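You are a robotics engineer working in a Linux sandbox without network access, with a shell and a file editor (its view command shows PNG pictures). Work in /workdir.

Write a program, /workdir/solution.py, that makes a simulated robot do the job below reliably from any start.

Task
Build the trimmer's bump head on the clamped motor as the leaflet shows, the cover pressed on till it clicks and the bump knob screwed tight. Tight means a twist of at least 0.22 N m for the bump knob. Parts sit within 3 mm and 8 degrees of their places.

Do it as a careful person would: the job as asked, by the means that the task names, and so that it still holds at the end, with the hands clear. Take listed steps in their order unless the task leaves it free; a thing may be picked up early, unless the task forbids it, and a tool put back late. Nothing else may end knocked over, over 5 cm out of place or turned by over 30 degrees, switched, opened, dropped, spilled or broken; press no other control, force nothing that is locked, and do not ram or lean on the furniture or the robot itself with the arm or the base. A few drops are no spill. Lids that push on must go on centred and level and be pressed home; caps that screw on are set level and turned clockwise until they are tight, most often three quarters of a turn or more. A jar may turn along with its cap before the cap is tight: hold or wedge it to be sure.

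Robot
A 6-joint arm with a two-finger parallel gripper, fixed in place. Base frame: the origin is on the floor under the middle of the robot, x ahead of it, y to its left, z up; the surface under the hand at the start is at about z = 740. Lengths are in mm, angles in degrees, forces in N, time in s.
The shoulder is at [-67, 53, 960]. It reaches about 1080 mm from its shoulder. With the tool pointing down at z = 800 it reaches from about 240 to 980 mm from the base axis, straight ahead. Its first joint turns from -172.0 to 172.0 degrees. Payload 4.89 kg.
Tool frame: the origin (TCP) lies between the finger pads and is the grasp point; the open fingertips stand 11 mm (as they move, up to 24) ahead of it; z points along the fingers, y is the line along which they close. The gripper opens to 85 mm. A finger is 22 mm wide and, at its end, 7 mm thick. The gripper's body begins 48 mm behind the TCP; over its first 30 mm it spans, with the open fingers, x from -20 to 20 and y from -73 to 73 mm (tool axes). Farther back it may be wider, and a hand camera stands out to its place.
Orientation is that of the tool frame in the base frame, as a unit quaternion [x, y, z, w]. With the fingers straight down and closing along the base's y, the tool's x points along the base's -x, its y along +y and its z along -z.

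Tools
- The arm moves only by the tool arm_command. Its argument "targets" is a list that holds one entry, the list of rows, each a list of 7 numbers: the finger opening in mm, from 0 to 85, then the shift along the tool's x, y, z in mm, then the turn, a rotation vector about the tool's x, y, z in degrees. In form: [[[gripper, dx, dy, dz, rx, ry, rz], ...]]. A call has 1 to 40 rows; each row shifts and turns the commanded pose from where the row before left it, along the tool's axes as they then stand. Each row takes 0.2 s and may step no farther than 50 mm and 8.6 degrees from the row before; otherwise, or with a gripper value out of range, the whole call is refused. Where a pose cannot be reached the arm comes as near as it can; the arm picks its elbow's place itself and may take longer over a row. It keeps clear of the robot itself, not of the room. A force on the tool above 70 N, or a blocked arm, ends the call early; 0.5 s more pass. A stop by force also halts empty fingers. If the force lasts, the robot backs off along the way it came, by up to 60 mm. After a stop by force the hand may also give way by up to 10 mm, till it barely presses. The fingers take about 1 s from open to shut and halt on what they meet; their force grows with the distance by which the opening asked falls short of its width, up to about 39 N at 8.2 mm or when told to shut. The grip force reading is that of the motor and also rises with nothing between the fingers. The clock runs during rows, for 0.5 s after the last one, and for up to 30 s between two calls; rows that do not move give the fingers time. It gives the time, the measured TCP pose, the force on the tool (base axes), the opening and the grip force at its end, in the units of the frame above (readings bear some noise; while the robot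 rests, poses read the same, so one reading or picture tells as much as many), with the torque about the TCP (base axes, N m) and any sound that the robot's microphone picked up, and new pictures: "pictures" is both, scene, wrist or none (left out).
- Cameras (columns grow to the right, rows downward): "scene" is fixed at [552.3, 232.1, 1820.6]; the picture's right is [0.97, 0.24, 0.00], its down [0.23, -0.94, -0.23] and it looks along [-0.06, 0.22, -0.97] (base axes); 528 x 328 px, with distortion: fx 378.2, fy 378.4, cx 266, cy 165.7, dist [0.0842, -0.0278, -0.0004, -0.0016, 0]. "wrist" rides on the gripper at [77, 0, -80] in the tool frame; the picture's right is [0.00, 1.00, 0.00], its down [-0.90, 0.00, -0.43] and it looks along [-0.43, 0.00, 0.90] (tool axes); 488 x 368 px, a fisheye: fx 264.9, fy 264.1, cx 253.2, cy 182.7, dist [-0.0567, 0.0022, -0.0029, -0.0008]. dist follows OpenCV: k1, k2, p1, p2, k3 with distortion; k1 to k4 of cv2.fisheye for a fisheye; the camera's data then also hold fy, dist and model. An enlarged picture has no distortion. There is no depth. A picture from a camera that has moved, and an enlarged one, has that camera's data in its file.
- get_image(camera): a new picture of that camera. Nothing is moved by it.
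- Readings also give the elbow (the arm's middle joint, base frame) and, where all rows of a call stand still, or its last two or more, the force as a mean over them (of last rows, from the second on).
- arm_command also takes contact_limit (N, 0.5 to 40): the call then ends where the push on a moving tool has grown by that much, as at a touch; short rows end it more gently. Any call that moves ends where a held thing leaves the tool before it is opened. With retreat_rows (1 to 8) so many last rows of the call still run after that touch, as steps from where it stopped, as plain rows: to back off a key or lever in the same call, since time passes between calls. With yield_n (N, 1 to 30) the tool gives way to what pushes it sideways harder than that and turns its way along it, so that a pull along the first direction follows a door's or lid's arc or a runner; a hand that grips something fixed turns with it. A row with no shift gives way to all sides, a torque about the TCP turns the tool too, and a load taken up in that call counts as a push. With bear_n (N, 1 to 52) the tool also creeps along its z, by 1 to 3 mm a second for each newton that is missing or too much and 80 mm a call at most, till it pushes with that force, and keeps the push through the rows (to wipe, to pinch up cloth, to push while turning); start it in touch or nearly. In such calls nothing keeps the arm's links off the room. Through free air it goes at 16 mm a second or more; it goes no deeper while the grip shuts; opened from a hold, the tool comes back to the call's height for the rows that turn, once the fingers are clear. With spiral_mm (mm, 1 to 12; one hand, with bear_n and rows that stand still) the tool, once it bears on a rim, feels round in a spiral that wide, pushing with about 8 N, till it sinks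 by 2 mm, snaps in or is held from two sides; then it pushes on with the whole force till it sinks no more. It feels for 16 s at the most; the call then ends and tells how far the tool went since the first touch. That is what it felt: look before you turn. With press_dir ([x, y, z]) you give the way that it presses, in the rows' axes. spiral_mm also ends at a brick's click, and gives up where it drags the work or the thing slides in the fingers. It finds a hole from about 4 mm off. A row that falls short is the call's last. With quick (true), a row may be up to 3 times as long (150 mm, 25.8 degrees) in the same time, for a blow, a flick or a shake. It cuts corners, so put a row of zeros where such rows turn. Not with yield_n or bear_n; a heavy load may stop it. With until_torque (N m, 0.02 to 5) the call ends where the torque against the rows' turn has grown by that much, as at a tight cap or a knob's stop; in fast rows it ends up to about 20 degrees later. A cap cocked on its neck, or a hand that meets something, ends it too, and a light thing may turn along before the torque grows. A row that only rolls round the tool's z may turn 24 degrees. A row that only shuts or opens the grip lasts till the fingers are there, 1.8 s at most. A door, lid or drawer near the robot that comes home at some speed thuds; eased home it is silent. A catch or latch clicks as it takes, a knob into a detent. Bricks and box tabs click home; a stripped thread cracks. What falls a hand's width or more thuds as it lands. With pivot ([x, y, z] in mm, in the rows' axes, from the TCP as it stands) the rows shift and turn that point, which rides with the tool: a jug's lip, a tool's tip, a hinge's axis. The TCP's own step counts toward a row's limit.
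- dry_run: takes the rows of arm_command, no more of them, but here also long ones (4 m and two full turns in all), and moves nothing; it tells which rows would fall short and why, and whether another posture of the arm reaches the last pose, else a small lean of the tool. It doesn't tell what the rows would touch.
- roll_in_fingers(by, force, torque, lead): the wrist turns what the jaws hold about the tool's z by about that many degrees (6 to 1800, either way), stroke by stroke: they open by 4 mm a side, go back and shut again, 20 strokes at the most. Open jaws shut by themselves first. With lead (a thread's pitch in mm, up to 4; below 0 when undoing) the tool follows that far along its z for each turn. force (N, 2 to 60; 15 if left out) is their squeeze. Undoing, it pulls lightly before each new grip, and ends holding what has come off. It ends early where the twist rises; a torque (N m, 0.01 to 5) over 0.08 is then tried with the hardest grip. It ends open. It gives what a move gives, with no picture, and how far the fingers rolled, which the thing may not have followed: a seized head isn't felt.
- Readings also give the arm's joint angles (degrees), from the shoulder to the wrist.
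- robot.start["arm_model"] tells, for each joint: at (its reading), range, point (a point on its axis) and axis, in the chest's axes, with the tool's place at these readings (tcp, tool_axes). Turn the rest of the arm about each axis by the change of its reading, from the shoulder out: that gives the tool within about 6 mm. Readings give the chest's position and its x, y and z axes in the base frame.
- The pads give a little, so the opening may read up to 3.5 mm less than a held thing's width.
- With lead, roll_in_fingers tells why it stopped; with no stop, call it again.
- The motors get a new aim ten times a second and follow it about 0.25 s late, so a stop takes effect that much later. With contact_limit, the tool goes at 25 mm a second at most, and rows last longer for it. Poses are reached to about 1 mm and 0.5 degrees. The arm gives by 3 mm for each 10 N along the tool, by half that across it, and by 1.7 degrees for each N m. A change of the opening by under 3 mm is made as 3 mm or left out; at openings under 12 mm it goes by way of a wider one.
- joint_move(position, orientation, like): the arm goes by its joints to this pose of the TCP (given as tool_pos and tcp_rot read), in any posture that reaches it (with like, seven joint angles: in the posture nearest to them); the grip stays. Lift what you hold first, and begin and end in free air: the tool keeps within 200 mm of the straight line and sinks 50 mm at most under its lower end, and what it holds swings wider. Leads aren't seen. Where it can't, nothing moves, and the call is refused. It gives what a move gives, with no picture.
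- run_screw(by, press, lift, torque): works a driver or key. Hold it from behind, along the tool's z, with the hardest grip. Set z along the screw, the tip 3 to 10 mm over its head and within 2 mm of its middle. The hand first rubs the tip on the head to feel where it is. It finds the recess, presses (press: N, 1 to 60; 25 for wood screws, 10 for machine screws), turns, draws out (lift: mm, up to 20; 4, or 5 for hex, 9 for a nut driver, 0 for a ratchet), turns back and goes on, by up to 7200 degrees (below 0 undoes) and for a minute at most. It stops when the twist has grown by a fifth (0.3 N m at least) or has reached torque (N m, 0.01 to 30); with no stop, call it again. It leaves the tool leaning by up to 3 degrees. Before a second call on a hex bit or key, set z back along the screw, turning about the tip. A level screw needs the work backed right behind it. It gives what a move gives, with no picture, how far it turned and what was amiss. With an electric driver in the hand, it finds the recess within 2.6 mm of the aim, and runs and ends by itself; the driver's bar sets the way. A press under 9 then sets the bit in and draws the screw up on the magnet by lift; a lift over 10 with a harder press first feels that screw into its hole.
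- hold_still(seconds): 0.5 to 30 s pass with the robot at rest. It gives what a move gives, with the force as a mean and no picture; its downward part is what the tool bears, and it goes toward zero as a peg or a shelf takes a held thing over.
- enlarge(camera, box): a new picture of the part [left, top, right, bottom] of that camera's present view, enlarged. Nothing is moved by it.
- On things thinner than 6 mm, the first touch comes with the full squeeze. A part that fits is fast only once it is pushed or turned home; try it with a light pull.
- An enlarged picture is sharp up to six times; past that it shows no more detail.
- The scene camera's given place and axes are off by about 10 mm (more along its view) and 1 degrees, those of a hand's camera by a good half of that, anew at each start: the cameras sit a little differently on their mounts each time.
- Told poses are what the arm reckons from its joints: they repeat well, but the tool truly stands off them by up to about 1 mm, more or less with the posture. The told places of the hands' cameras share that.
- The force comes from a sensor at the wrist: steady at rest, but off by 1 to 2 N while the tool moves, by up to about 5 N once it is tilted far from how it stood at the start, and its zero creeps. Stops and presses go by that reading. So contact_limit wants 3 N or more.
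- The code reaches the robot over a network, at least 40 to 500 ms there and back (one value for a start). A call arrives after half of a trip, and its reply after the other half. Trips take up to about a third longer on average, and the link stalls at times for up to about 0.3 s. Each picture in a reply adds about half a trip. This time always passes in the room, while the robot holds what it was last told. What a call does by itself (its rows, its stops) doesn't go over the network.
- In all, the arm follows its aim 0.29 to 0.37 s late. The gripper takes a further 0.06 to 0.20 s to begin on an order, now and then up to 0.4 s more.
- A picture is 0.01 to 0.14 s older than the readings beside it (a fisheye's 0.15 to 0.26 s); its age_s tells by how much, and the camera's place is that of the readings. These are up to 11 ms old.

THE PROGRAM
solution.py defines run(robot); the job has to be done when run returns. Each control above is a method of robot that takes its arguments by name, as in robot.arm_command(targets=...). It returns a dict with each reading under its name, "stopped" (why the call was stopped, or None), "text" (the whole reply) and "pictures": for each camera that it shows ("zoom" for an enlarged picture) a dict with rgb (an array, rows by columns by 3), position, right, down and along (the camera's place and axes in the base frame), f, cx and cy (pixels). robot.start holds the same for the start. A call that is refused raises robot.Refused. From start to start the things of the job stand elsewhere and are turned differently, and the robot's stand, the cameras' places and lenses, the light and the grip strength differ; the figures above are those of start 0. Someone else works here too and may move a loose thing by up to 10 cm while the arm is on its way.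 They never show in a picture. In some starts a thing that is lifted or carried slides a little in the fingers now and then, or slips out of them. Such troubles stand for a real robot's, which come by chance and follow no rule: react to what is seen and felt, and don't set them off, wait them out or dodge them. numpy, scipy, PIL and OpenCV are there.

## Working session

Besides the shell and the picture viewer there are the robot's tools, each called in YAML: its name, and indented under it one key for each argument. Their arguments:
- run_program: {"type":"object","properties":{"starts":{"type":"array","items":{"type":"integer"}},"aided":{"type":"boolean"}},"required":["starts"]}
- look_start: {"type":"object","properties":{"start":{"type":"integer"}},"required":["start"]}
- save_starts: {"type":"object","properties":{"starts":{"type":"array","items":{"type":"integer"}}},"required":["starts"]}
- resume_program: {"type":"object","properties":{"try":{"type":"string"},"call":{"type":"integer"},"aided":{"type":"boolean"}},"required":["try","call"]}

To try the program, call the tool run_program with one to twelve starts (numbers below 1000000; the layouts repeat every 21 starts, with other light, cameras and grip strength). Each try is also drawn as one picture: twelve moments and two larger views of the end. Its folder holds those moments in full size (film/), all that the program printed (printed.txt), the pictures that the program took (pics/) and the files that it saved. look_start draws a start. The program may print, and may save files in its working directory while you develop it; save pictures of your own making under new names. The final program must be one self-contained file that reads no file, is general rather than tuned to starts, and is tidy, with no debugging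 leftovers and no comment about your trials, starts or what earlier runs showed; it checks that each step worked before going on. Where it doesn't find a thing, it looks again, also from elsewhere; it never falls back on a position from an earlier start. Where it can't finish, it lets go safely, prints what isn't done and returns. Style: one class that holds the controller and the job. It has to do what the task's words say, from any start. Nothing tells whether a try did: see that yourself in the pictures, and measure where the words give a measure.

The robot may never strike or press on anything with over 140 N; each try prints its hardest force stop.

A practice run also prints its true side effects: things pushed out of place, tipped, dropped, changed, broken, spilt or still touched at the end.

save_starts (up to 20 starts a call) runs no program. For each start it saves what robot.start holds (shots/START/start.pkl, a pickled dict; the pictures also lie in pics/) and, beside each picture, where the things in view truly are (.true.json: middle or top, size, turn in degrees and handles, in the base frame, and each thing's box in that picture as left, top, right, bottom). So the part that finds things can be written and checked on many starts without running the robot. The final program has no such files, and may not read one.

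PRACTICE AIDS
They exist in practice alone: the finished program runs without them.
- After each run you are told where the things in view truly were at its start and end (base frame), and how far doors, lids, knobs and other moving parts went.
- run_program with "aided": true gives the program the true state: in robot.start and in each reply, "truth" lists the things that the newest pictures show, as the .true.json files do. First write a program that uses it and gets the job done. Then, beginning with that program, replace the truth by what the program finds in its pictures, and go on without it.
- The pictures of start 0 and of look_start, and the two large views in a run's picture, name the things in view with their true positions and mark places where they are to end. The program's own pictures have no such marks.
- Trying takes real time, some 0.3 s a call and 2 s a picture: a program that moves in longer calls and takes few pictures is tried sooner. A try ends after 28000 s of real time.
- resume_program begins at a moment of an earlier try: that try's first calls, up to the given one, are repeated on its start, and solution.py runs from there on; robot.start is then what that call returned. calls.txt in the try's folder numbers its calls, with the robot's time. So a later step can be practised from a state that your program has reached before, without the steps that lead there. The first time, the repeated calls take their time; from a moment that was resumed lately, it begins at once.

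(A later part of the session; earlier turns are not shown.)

```bash
cd /workdir && ls && ls dev runs && cat -n dev/job.py | sed -n 1,520p
```

```text
dev
mont.py
pics
runs
shots
solution.py
start0
v
dev:
base.py
core.py
core2.py
dbg.py
dbg2.py
dbg3.py
e1.py
e2.py
e3.py
e4.py
e5.py
e6.py
fit0.py
fit1.py
fit2.py
fit3.py
fit4.py
job.py
job_v1.py
mfit.py
motors.pkl
off.py
r1.py
r2.py
r3.py
r4.py
raw.py
t1.py
t10.py
t2.py
t3.py
t4.py
t5.py
t6.py
t7.py
t8.py
t9.py
x1.pkl
x2.pkl

runs:
002_start0
003_start0
004_start0
005_start0
006_start0
007_start0
008_start0
009_start22
010_start22
011_start22
012_start22
012_start29
012_start32
013_start29
014_start29
015_start42
015_start43
015_start44
015_start45
015_start46
015_start47
015_start48
015_start49
015_start50
015_start51
016_start52
016_start53
016_start54
016_start55
016_start56
016_start57
016_start58
016_start59
016_start60
016_start61
017_start42
017_start43
017_start44
017_start45
017_start46
017_start47
017_start48
017_start49
017_start50
017_start51
     1	"""Builds the trimmer's bump head on the clamped motor.
     2	
     3	Lengths are in mm and angles in degrees. Poses are 4 x 4 matrices in the base frame. A part's own frame has its
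     4	origin in the middle of its underside; the motor's lies on the table under the shaft, with y along the pole.
     5	"""
     6	import cv2
     7	import numpy as np
     8	from scipy.spatial import cKDTree
     9	from scipy.spatial.transform import Rotation
    10	
    11	TABLE = 740.0
    12	SHAFT_TIP = 117.0
    13	BOX_HEIGHT = 80.0
    14	TRAVEL = TABLE + SHAFT_TIP + 40.0
    15	FINGER_REACH = ([0, 15, 25, 35, 45, 55, 70, 85], [24.3, 24.3, 24.0, 23.0, 21.8, 20.2, 16.3, 11.0])
    16	WRIST_BACK, WRIST_LINK, WRIST_SIDE, WRIST_RADIUS, ARM_REACH = 242.0, 100.0, 134.0, 62.0, 806.0
    17	ELBOW_ROOM = 510.0
    18	KNOB_TORQUE, KNOB_PITCH = 0.33, 1.25
    19	
    20	# tips: height of the fingertips on the part; width: opening that holds it; wide: opening on the way to it;
    21	# tint: the way in which its red, green and blue differ from the table's
    22	PARTS = dict(
    23	    cover=dict(radius=52.6, height=19.0, tips=9.5, width=49.0, wide=62.0, tint=(1, 1, 1)),
    24	    housing=dict(radius=47.5, height=36.0, tips=23.0, width=5.2, wide=20.0, tint=(-1, -1, 0)),
    25	    spool=dict(radius=38.0, height=46.0, tips=27.0, width=36.8, wide=52.0, tint=(-1, -1, 0)),
    26	    knob=dict(radius=23.0, height=25.0, tips=4.0, width=45.8, wide=58.0, tint=(1, -1, 0)),
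    27	    eyelet=dict(radius=10.5, height=16.5, tips=7.0, width=12.0, wide=24.0, tint=(0, 0, 0)),
    28	    collar=dict(radius=12.0, height=8.0, tips=1.5, width=23.9, wide=36.0, tint=(0, 1, -1)),
    29	    spring=dict(radius=9.6, height=21.5, tips=8.0, width=19.6, wide=32.0, tint=(0, -1, 1)),
    30	)
    31	# the leaflet's order, with each part's place in the motor's frame
    32	STEPS = [('housing', (0, 0, 50)), ('eyelet', (45.3, 0, 61)), ('eyelet', (-45.3, 0, 61)), ('spring', (0, 0, 59)),
    33	         ('collar', (0, 0, 81)), ('spool', (0, 0, 55)), ('cover', (0, 0, 80)), ('knob', (0, 0, 101))]
    34	
    35	
    36	class BumpHeadBuilder:
    37	    def __init__(self, robot):
    38	        self.robot = robot
    39	        self.state = start = robot.start
    40	        self.opening = 85.0
    41	        self.shapes = self.make_shapes()
    42	        self.fisheye = start['pictures']['wrist']
    43	        self.lens = self.inv(self.tool) @ self.camera_frame(self.fisheye)
    44	        self.mounts = dict(wrist=np.eye(4), scene=np.eye(4))
    45	        self.shoulder = np.add(start['chest position'], start['arm_model']['point'][0])
    46	        self.motor = self.leaflet = self.clutter = self.held = self.last_place = None
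    47	        self.loose, self.built = [], []
    48	
    49	    # ---------------------------------------------------------------- frames
    50	
    51	    inv = staticmethod(np.linalg.inv)
    52	
    53	    @staticmethod
    54	    def frame(pos=(0, 0, 0), turn=(0, 0, 0)):
    55	        T = np.eye(4)
    56	        T[:3, :3] = Rotation.from_rotvec(np.radians(np.array(turn, float))).as_matrix()
    57	        T[:3, 3] = pos
    58	        return T
    59	
    60	    @staticmethod
    61	    def apply(T, points):
    62	        return np.asarray(points, float) @ T[:3, :3].T + T[:3, 3]
    63	
    64	    @staticmethod
    65	    def turn_of(T):
    66	        return np.degrees(Rotation.from_matrix(T[:3, :3]).as_rotvec())
    67	
    68	    @staticmethod
    69	    def wrap(angle, period=360.0):
    70	        return (angle + period / 2) % period - period / 2
    71	
    72	    @staticmethod
    73	    def apart(A, B):
    74	        return float(np.hypot(*(A - B)[:2, 3]))
    75	
    76	    @staticmethod
    77	    def tilt_of(axis):
    78	        """The rotation vector that takes straight up to this axis."""
    79	        side = np.hypot(axis[0], axis[1])
    80	        return np.degrees(np.arctan2(side, axis[2])) * np.array([-axis[1], axis[0], 0]) / (side + 1e-12)
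    81	
    82	    def yaw_of(self, T):
    83	        return np.degrees(np.arctan2(T[1, 0], T[0, 0]))
    84	
    85	    def bearing(self, point):
    86	        return np.degrees(np.arctan2(point[1] - self.shoulder[1], point[0] - self.shoulder[0]))
    87	
    88	    def upright(self, point, heading):
    89	        return self.frame(point, (0, 0, heading)) @ self.frame(turn=(0, 180, 0))
    90	
    91	    def raised(self, T, height):
    92	        return self.frame((0, 0, height)) @ T
    93	
    94	    def twist(self, T):
    95	        """How far a tool pose is turned about its own axis from facing away from the robot."""
    96	        level = self.frame(turn=-self.tilt_of(-T[:3, 2])) @ T
    97	        return self.wrap(self.yaw_of(level) + 180 - self.bearing(T[:3, 3]))
    98	
    99	    @property
   100	    def tool(self):
   101	        T = self.frame(self.state['tool_pos'])
   102	        T[:3, :3] = Rotation.from_quat(self.state['tcp_rot']).as_matrix()
   103	        return T
   104	
   105	    # ---------------------------------------------------------------- shapes
   106	
   107	    @staticmethod
   108	    def arc(radius, z, count, start=0.0, stop=360.0):
   109	        t = np.radians(start + (stop - start) * (np.arange(count) + 0.5) / count)
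   110	        return np.c_[radius * np.cos(t), radius * np.sin(t), 0 * t + z, -np.sin(t), np.cos(t), 0 * t]
   111	
   112	    @staticmethod
   113	    def line(a, b, count):
   114	        a, b = np.array(a, float), np.array(b, float)
   115	        share = (np.arange(count)[:, None] + 1) / (count + 1)
   116	        return np.c_[a + share * (b - a), np.tile((b - a) / np.linalg.norm(b - a), (count, 1))]
   117	
   118	    def make_shapes(self):
   119	        """Edge points with their tangents, and solids (tubes and boxes), of everything that is looked for."""
   120	        arc, line = self.arc, self.line
   121	
   122	        def mirrored(*edges):
   123	            return np.vstack([np.vstack(edges) * np.tile((x, y, 1), 2) for x in (1, -1) for y in (1, -1)])
   124	
   125	        def rectangle(x, y, z, count):
   126	            return mirrored(line((0, y, z), (x, y, z), count), line((x, 0, z), (x, y, z), count))
   127	
   128	        def shape(top, lower=(), rough=(), limbs=(), tubes=(), boxes=(), period=0):
   129	            return dict(outline=np.vstack([*top, *rough]), edges=np.vstack([*top, *lower]), limbs=limbs,
   130	                        tubes=tubes, boxes=boxes, period=period)
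   131	
   132	        slant = np.tan(np.radians(30))
   133	        return dict(
   134	            motor=shape([rectangle(69.7, 49.6, 4.1, 18)],
   135	                        [rectangle(7, 5.25, 57.2, 3), arc(4.97, 95.1, 20), arc(3.96, 115.3, 24), arc(2.96, 117, 20)],
   136	                        rough=[arc(38, 24, 60, 115, 425)] + [line((x, 45, 28), (x, 150, 28), 30) for x in (-13, 13)],
   137	                        limbs=[(4.97, 60, 94, 14), (3.92, 97, 114, 8)],
   138	                        tubes=[(-1, 37, 0, 43), (-1, 30, 0, 49), (-1, 4.97, 0, 95.1), (-1, 3.92, 0, 115.3), (-1, 2.96, 0, 117)],
   139	                        boxes=[(-69.7, 69.7, -49.6, 49.6, 0, 4.1), (-7, 7, -5.25, 5.25, 0, 57.2), (-14, 14, 0, 150, 12, 42),
   140	                               (-24, 24, 110, 142, 0, 32)], period=360),
   141	            leaflet=shape([line((-210, 0, 1), (210, 0, 1), 60)]
   142	                          + [line((x, z * slant - 12, z), (x, z * slant + 12, z), 5) for x in (-210, 210) for z in (20, 55, 90, 125)],
   143	                          boxes=[(-212, 212, z * slant - 2, 195, 0, z + 10) for z in range(0, 260, 10)], period=360),
   144	            housing=shape([mirrored(arc(47.5, 36, 16, 19, 90), arc(44, 36, 16, 19, 90),
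   145	                                    line((43.6, 6.2, 36), (47, 6.2, 36), 3), line((47, 6.2, 36), (47, 13, 36), 4)),
   146	                           arc(12.5, 9, 28), rectangle(7.45, 5.7, 9, 4)],
   147	                          [arc(47.5, 0, 48), mirrored(*[line((x, 6.2, 12), (x, 6.2, 36), 6) for x in (43.6, 47)])],
   148	                          tubes=[(-1, 47.5, 0, 3), (-1, 12.5, 0, 9), (44, 47.5, 0, 36)], period=180),
   149	            eyelet=shape([mirrored(line((6, 0, 16.5), (6, 8.5, 16.5), 7), line((2.5, 8.5, 16.5), (6, 8.5, 16.5), 4),
   150	                                   line((2.5, 5.4, 16.5), (2.5, 8.5, 16.5), 3), line((0, 5.4, 16.5), (2.5, 5.4, 16.5), 2))],
   151	                         [mirrored(line((6, 8.5, 0), (6, 8.5, 16.5), 8), line((2.5, 8.5, 0), (2.5, 8.5, 16.5), 8),
   152	                                   line((6, 0, 0), (6, 8.5, 0), 3), line((2.5, 8.5, 0), (6, 8.5, 0), 3))],
   153	                         boxes=[(-6, -2.5, -8.5, 8.5, 0, 16.5), (2.5, 6, -8.5, 8.5, 0, 16.5), (-3, 3, -5.4, 5.4, 0, 16.5)],
   154	                         period=180),
   155	            spring=shape([arc(9.6, 21.5, 40), arc(8, 21.5, 40)], [arc(9.6, 0.8, 40)], limbs=[(9.6, 1, 21, 12)],
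   156	                         tubes=[(8, 9.6, 0, 21.5)]),
   157	            collar=shape([arc(12, 8, 48), arc(5.5, 8, 32)], [arc(12, 0, 48), arc(5.5, 0, 32)], tubes=[(5.5, 12, 0, 8)]),
   158	            spool=shape([arc(38, 21.8, 72), arc(19, 45.3, 48), arc(5.5, 46, 24)], [arc(38, 0, 72)], limbs=[(19, 22, 45, 10)],
   159	                        tubes=[(5.5, 38, 0, 21.8), (5.5, 19, 0, 45.3)]),
   160	            cover=shape([arc(52.6, 6.6, 72), arc(24, 19, 48), arc(20.4, 19, 48)], [arc(52.6, 0.4, 72), arc(24, 8.2, 48)],
   161	                        tubes=[(20.4, 52.6, 0, 6.6), (20.4, 24, 0, 19)]),
   162	            knob=shape([arc(20, 21, 72)], [arc(22.3, 0, 48)], tubes=[(-1, 20, 0, 21), (-1, 22.3, 0, 15)]),
   163	        )
   164	
   165	    @staticmethod
   166	    def reach(gap):
   167	        """How far the fingertips stand ahead of the TCP."""
   168	        return float(np.interp(gap, *FINGER_REACH))
   169	
   170	    def fingers(self, gap):
   171	        tip, inner = self.reach(gap), gap / 2
   172	        boxes = [(-12, 12, inner, inner + 8.5, tip - 40, tip + 0.5), (-14, 14, inner + 2, inner + 35, -60, tip - 30)]
   173	        return dict(tubes=(), boxes=boxes + [(a, b, -d, -c, e, f) for a, b, c, d, e, f in boxes])
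   174	
   175	    def hand_points(self, gap):
   176	        """Points on the fingers, the gripper's body and its camera, in the tool's frame."""
   177	        tip, inner = self.reach(gap), gap / 2
   178	        slabs = [(-x, x, side * inner, side * (inner + y), tip - back) for side in (-1, 1)
   179	                 for back, x, y in ((0, 11, 7), (18, 11, 8), (34, 11, 15), (42, 14, 25), (50, 20, 31))]
   180	        slabs += [(-20, 20, -54 - inner / 2.2, 54 + inner / 2.2, -48), (-20, 20, -61 - inner / 3.5, 61 + inner / 3.5, -62),
   181	                  (-38, 38, -45, 45, -76), (55, 100, -25, 25, -66), (40, 110, -25, 25, -90), (-48, 48, -48, 48, -150)]
   182	        return np.array([(x, y, z) for x0, x1, y0, y1, z in slabs for x in np.linspace(x0, x1, int((x1 - x0) / 9) + 2)
   183	                         for y in np.linspace(y0, y1, int(abs(y1 - y0) / 9) + 2)])
   184	
   185	    # ---------------------------------------------------------------- room and reach
   186	
   187	    def things(self, without=None):
   188	        fixed = [(kind, pose) for kind, pose in (('motor', self.motor), ('leaflet', self.leaflet)) if pose is not None]
   189	        return fixed + [(part['kind'], part['pose']) for part in self.built + self.loose if part is not without]
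   190	
   191	    def head(self):
   192	        return [('motor', self.motor)] + [(part['kind'], part['pose']) for part in self.built]
   193	
   194	    def room(self, points, without=None):
   195	        """The distance of each point from the nearest known thing, which counts as solid down to the table."""
   196	        room = np.full(len(points), 200.0)
   197	        for kind, pose in self.things(without):
   198	            x, y, z = self.apply(self.inv(pose), points).T
   199	            for _, radius, _, top in self.shapes[kind]['tubes']:
   200	                room = np.minimum(room, np.maximum(np.hypot(x, y) - radius, z - top))
   201	            for x0, x1, y0, y1, _, top in self.shapes[kind]['boxes']:
   202	                room = np.minimum(room, np.max([x0 - x, x - x1, y0 - y, y - y1, z - top], axis=0))
   203	        if self.clutter is not None:
   204	            beside = self.clutter.query(points[:, :2], distance_upper_bound=200)[0] - 8
   205	            room = np.minimum(room, np.maximum(beside, points[:, 2] - TABLE - BOX_HEIGHT))
   206	        return room
   207	
   208	    def wrist(self, T):
   209	        """The wrist's three joints for a tool pose, and how far the arm has to stretch to the first of them."""
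   210	        last = T[:3, 3] - WRIST_BACK * T[:3, 2]
   211	        angle = np.radians(self.bearing(last)) - np.arcsin(min(1.0, WRIST_SIDE / np.hypot(*(last - self.shoulder)[:2])))
   212	        side = np.array([-np.sin(angle), np.cos(angle), 0])
   213	        link = np.cross(T[:3, 2], side)
   214	        middle = last - WRIST_LINK * link / np.linalg.norm(link)
   215	        first = middle - WRIST_SIDE * side
   216	        return np.array([first, middle, last]), np.linalg.norm(first - self.shoulder)
   217	
   218	    def reachable(self, T):
   219	        top = self.raised(T, max(0.0, TRAVEL - T[2, 3]))
   220	        return abs(self.twist(T)) < 140 and max(self.wrist(T)[1], self.wrist(top)[1]) < ARM_REACH
   221	
   222	    def clearance(self, T, hand, without=None):
   223	        room = self.room(np.vstack([self.wrist(T)[0], self.apply(T, hand)]), without)
   224	        return min(room[:3].min() - WRIST_RADIUS, room[3:].min())
   225	
   226	    # ---------------------------------------------------------------- motion
   227	
   228	    def send(self, rows, **options):
   229	        rows = [[self.opening] + [float(v) for v in row] for row in rows]
   230	        for first in range(0, len(rows), 40):
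   231	            self.state = self.robot.arm_command(targets=[rows[first:first + 40]], **options)
< truncated lines 328-383 >
...s carry the joints through their dead band."""
   288	        for attempt in range(7):
   289	            self.move(self.raised(goal, 1.2 * (attempt % 2)))
   290	            if self.apart(self.tool, goal) < 0.25 + 0.03 * attempt:
   291	                break
   292	
   293	    def jaws(self, opening):
   294	        if opening != self.opening:
   295	            self.opening = float(opening)
   296	            self.send([[0] * 6])
   297	        return self.state['finger_gap']
   298	
   299	    def twist_felt(self):
   300	        self.state = self.robot.hold_still(seconds=0.5)
   301	        return self.state['torque'][2]
   302	
   303	    # ---------------------------------------------------------------- pictures
   304	
   305	    @staticmethod
   306	    def camera_frame(picture):
   307	        T = np.eye(4)
   308	        T[:3, :3] = Rotation.from_matrix(np.array([picture['right'], picture['down'], picture['along']]).T).as_matrix()
   309	        T[:3, 3] = picture['position']
   310	        return T
   311	
   312	    def make_view(self, picture, camera):
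   313	        return dict(image=cv2.GaussianBlur(np.asarray(picture['rgb'], np.float32), (0, 0), 0.7), camera=camera,
   314	                    told=self.camera_frame(picture), f=picture['f'], centre=np.array([picture['cx'], picture['cy']]),
   315	                    tool=self.tool, gap=self.state['finger_gap'])
   316	
   317	    def camera(self, view):
   318	        return view['told'] @ self.mounts[view['camera']]
   319	
   320	    def project(self, view, points):
   321	        q = self.apply(self.inv(self.camera(view)), points)
   322	        return view['centre'] + view['f'] * q[..., :2] / np.maximum(q[..., 2:], 1.0)
   323	
   324	    def in_picture(self, view, points):
   325	        pixels = self.project(view, points)
   326	        return ((pixels > 4) & (pixels < np.array(view['image'].shape[1::-1]) - 5)).all(axis=-1)
   327	
   328	    def close_up(self, point, radius):
   329	        """An enlarged picture from the hand's camera that holds a ball of this radius round the point."""
   330	        lens = self.fisheye
   331	        q = self.apply(self.inv(self.tool @ self.lens @ self.mounts['wrist']), point)
   332	        angle = np.arctan2(np.hypot(*q[:2]), q[2])
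   333	        out = lens['f'] * angle * (1 + lens['dist'][0] * angle ** 2)
   334	        pixel = (lens['cx'], lens['cy']) + out * q[:2] / (np.hypot(*q[:2]) + 1e-9)
   335	        half = np.clip(lens['f'] * np.arctan(radius / np.linalg.norm(q)), 40, 180)
   336	        pixel = np.clip(pixel, half, np.array(lens['rgb'].shape[1::-1]) - half)
   337	        box = [int(round(v)) for v in (*(pixel - half), *(pixel + half))]
   338	        return self.make_view(self.robot.enlarge(camera='wrist', box=box)['pictures']['zoom'], 'wrist')
   339	
   340	    def overview(self, zoom=4):
   341	        """The scene camera's whole view, pieced together from enlarged tiles."""
   342	        scene = self.robot.start['pictures']['scene']
   343	        height, width = scene['rgb'].shape[:2]
   344	        whole = dict(scene, f=zoom * scene['f'], cx=zoom * scene['cx'], cy=zoom * scene['cy'],
   345	                     rgb=np.zeros((zoom * height, zoom * width, 3), np.uint8))
   346	        wide, high = 1.06 * width / zoom, 1.06 * height / zoom
   347	        for left in np.linspace(0, width - wide, zoom):
   348	            for top in np.linspace(0, height - high, zoom):
   349	                box = [int(round(v)) for v in (left, top, left + wide, top + high)]
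   350	                tile = self.robot.enlarge(camera='scene', box=box)['pictures']['zoom']
   351	                scale = whole['f'] / tile['f']
   352	                warp = np.array([[scale, 0, whole['cx'] - scale * tile['cx']], [0, scale, whole['cy'] - scale * tile['cy']]])
   353	                cv2.warpAffine(np.asarray(tile['rgb'], np.uint8), warp, (zoom * width, zoom * height), whole['rgb'],
   354	                               borderMode=cv2.BORDER_TRANSPARENT)
   355	        return self.make_view(whole, 'scene')
   356	
   357	    def look_pose(self, point, twist, distance, lean=0.0):
   358	        T = self.upright((0, 0, 0), self.bearing(point) + twist) @ self.frame(turn=(0, lean, 0))
   359	        T[:3, 3] = np.asarray(point) - self.apply(T @ self.lens, (0, 0, distance))
   360	        return T
   361	
   362	    def go_and_look(self, point, distance, radius, twist=0.0):
   363	        """A picture of the point from the first pose near the wanted one that the arm can safely take, or None."""
   364	        hand = self.hand_points(85)
   365	        for turn in (0, 40, -40, 90, -90):
   366	            for lean in (0, -15, -30, 15):
   367	                goal = self.look_pose(point, twist + turn, distance, lean)
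   368	                if self.reachable(goal) and self.clearance(goal, hand) > 12:
   369	                    self.travel(goal)
   370	                    self.jaws(85)
   371	                    return self.close_up(point, radius)
   372	        return None
   373	
   374	    def plan_view(self, view, centre, half, pixel, z):
   375	        """The picture redrawn as a map of the level plane at z, and the offsets of its rows and columns."""
   376	        steps = np.arange(-round(half / pixel), round(half / pixel) + 1) * pixel
   377	        x, y = np.meshgrid(centre[0] + steps, centre[1] + steps)
   378	        grid = self.project(view, np.stack([x, y, 0 * x + z], axis=2)).astype(np.float32)
   379	        middle = len(steps) // 2
   380	        shrink = np.linalg.norm(grid[middle, middle + 1] - grid[middle, middle])
   381	        image = cv2.GaussianBlur(view['image'], (0, 0), np.clip(0.45 * shrink, 0.3, 8))
   382	        return cv2.remap(image, grid, None, cv2.INTER_LINEAR, borderMode=cv2.BORDER_REPLICATE), steps
   383	
   384	    def table_map(self, view, centre, half):
   385	        """A grid of points on the table, how their colours differ from the wood's, and by how many deviations."""
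   386	        plan, steps = self.plan_view(view, centre, half, 2.5, TABLE)
   387	        x, y = np.meshgrid(steps, steps)
   388	        points = np.stack([centre[0] + x, centre[1] + y, 0 * x + TABLE], axis=2)
   389	        seen = self.in_picture(view, points) & (np.hypot(x, y) < half)
   390	        terms = np.stack([(x / half) ** i * (y / half) ** j for i in range(4) for j in range(4 - i)], axis=2)
   391	        colour = np.log(plan + 8)
   392	        cast = np.ptp(colour - np.median(colour[seen], axis=0), axis=2)
   393	        wood = seen & (cast <= np.median(cast[seen]))
   394	        for _ in range(7):
   395	            odd = colour - terms @ np.linalg.lstsq(terms[wood][::5], colour[wood][::5], rcond=None)[0]
   396	            strange = np.sqrt((odd @ self.inv(np.cov(odd[wood].T) + 1.5e-4 * np.eye(3)) * odd).sum(axis=2))
   397	            wood = seen & (strange < 3)
   398	        return points, odd, strange * seen
   399	
   400	    # ---------------------------------------------------------------- finding and measuring
   401	
   402	    def search(self, view, kind, centre, half, count=1, yaws=None):
   403	        """The upright poses near the centre at which the picture's edges run most like the thing's outline."""
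   404	        edges = self.shapes[kind]['outline']
   405	        radius = np.hypot(edges[:, 0], edges[:, 1]).max()
   406	        pixel = np.clip(radius / 20, 0.5, 2.5)
   407	        size = int(radius / pixel) + 2
   408	        levels = []
   409	        for z in np.unique(edges[:, 2]):
   410	            plan, steps = self.plan_view(view, centre, half + size * pixel, pixel, centre[2] + z)
   411	            gx, gy = (cv2.Sobel(np.sqrt(plan + 4), -1, *d) / 8 for d in ((1, 0), (0, 1)))
   412	            c, s, energy = (cv2.GaussianBlur(v.sum(axis=2), (0, 0), 0.8) for v in (gx * gx - gy * gy, 2 * gx * gy, gx * gx + gy * gy))
   413	            levels.append((edges[edges[:, 2] == z], c / (energy + 0.12), s / (energy + 0.12)))
   414	        if yaws is None:
   415	            yaws = np.arange(0, self.shapes[kind]['period'] or 1, 6.0 if radius > 30 else 10.0)
   416	        best, turn = np.full(c.shape, -1, np.float32), np.zeros(c.shape, np.float32)
   417	        for yaw in yaws:
   418	            score, R = 0, self.frame(turn=(0, 0, yaw))
   419	            for level, c, s in levels:
   420	                cells = np.round(self.apply(R, level[:, :3]) / pixel).astype(int) + size
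   421	                tx, ty, _ = self.apply(R, level[:, 3:]).T
   422	                for field, weights in ((c, ty * ty - tx * tx), (s, -2 * tx * ty)):
   423	                    kernel = np.zeros((2 * size + 1,) * 2, np.float32)
   424	                    np.add.at(kernel, (cells[:, 1], cells[:, 0]), weights / len(edges))
   425	                    score = score + cv2.filter2D(field, -1, kernel)
   426	            turn[score > best] = yaw
   427	            best = np.maximum(best, score)
   428	        inner = slice(size, -size)
   429	        best, turn, steps = best[inner, inner].copy(), turn[inner, inner], steps[inner]
   430	        found = []
   431	        for _ in range(count):
   432	            row, column = np.unravel_index(best.argmax(), best.shape)
   433	            pose = self.frame((centre[0] + steps[column], centre[1] + steps[row], centre[2]), (0, 0, turn[row, column]))
   434	            found.append((float(best[row, column]), pose))
   435	            cv2.circle(best, (int(column), int(row)), int(0.4 * size), -1, -1)
   436	        return found
   437	
   438	    @staticmethod
   439	    def hidden(shape, points, eye):
   440	        rays = eye - points
   441	        rays /= np.linalg.norm(rays, axis=1, keepdims=True)
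   442	        along = np.r_[np.arange(0.6, 10, 0.8), np.arange(10, 120, 1.6)]
   443	        x, y, z = np.moveaxis(points[:, None] + rays[:, None] * along[:, None], 2, 0)
   444	        r, skin = np.hypot(x, y), 0.12
   445	        hit = np.zeros(r.shape, bool)
   446	        for r0, r1, z0, z1 in shape['tubes']:
   447	            hit |= (r > r0 + skin) & (r < r1 - skin) & (z > z0 + skin) & (z < z1 - skin)
   448	        for x0, x1, y0, y1, z0, z1 in shape['boxes']:
   449	            hit |= (x > x0 + skin) & (x < x1 - skin) & (y > y0 + skin) & (y < y1 - skin) & (z > z0 + skin) & (z < z1 - skin)
   450	        return hit.any(axis=1)
   451	
   452	    def seen_edges(self, view, kind, pose, others=()):
   453	        shape, eye = self.shapes[kind], self.camera(view)[:3, 3]
   454	        x, y, _ = self.apply(self.inv(pose), eye)
   455	        edges = [shape['edges']]
   456	        for radius, low, high, count in shape['limbs']:
   457	            for side in (-1, 1):
   458	                angle = np.arctan2(y, x) + side * np.arccos(min(1.0, radius / (np.hypot(x, y) + 1e-9)))
   459	                foot = radius * np.cos(angle), radius * np.sin(angle)
   460	                edges.append(self.line((*foot, low), (*foot, high), count))
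   461	        edges = np.vstack(edges)
   462	        edges = edges[self.in_picture(view, self.apply(pose, edges[:, :3]))]
   463	        blockers = [(shape, pose)] + [(self.shapes[name], T) for name, T in others]
   464	        if view['camera'] == 'wrist':
   465	            blockers.append((self.fingers(view['gap']), view['tool']))
   466	        for body, T in blockers:
   467	            into = self.inv(T)
   468	            edges = edges[~self.hidden(body, self.apply(into @ pose, edges[:, :3]), self.apply(into, eye))]
   469	        return edges
   470	
   471	    def match_edges(self, view, edges, pose, span):
   472	        """For each edge point, the clearest step in the picture within span pixels across the edge."""
   473	        pixels = self.project(view, self.apply(pose, edges[:, :3]))
   474	        tangent = self.project(view, self.apply(pose, edges[:, :3] + 0.1 * edges[:, 3:])) - pixels
   475	        tangent /= np.linalg.norm(tangent, axis=1, keepdims=True) + 1e-9
   476	        normal = np.c_[-tangent[:, 1], tangent[:, 0]]
   477	        across = np.arange(-span - 2, span + 2.01, 0.5)
   478	        profile = 0
   479	        for along in (-3, -1.5, 0, 1.5, 3):
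   480	            grid = ((pixels + along * tangent)[:, None] + across[:, None] * normal[:, None]).astype(np.float32)
   481	            profile = profile + cv2.remap(view['image'], grid, None, cv2.INTER_LINEAR, borderMode=cv2.BORDER_REPLICATE) / 5
   482	        slope = np.linalg.norm(profile[:, 4:] - profile[:, :-4], axis=2) / 2
   483	        left, middle, right, across = slope[:, :-2], slope[:, 1:-1], slope[:, 2:], across[3:-3]
   484	        merit = np.sqrt(middle) * (middle >= left) * (middle > right) * np.exp(-(across / span) ** 2)
   485	        best = np.arange(len(merit)), merit.argmax(axis=1)
   486	        a, b, c = left[best], middle[best], right[best]
   487	        offset = across[best[1]] + 0.25 * np.clip((a - c) / np.minimum(a - 2 * b + c, -1e-6), -2, 2)
   488	        return pixels + offset[:, None] * normal, normal, np.clip((b - 1) / 6, 0, 1) * (merit[best] > 0)
   489	
   490	    def fit(self, views, kind, pose, spread, spans=(8, 5, 3, 2), others=(), axes=None, mount_spread=(0,) * 6):
   491	        """Moves the pose till the thing's edges lie on the pictures' edges, and tells the share of them that do.
   492	
   493	        spread is the doubt in the pose's shift and turn along the axes, mount_spread that in the camera's mount.
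   494	        """
   495	        sigma = np.array([*spread, *mount_spread], float)
   496	        free, camera = sigma > 0, views[0]['camera']
   497	        mount, values = self.mounts[camera], np.zeros(free.sum())
   498	        axes = pose if axes is None else axes
   499	
   500	        def unpack(values):
   501	            v = np.zeros(12)
   502	            v[free] = values
   503	            self.mounts[camera] = mount @ self.frame(v[6:9], v[9:])
   504	            return axes @ self.frame(v[:3], v[3:6]) @ self.inv(axes) @ pose
   505	
   506	        def misses(values):
   507	            T = unpack(values)
   508	            return np.concatenate([((self.project(view, self.apply(T, edges[:, :3])) - found) * normal).sum(axis=1)
   509	                                   for view, edges, found, normal, _ in matches])
   510	
   511	        for span in spans:
   512	            T = unpack(values)
   513	            seen = [(view, self.seen_edges(view, kind, T, others)) for view in views]
   514	            matches = [(view, edges, *self.match_edges(view, edges, T, span)) for view, edges in seen if len(edges) > 12]
   515	            if not matches:
   516	                return unpack(0 * values), 0.0
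   517	            weight, prior = np.concatenate([match[4] for match in matches]), 1 / sigma[free] ** 2
   518	            for _ in range(4):
   519	                miss = misses(values)
   520	                slopes = np.array([misses(values + 0.01 * e) - miss for e in np.eye(len(values))]).T / 0.01
```

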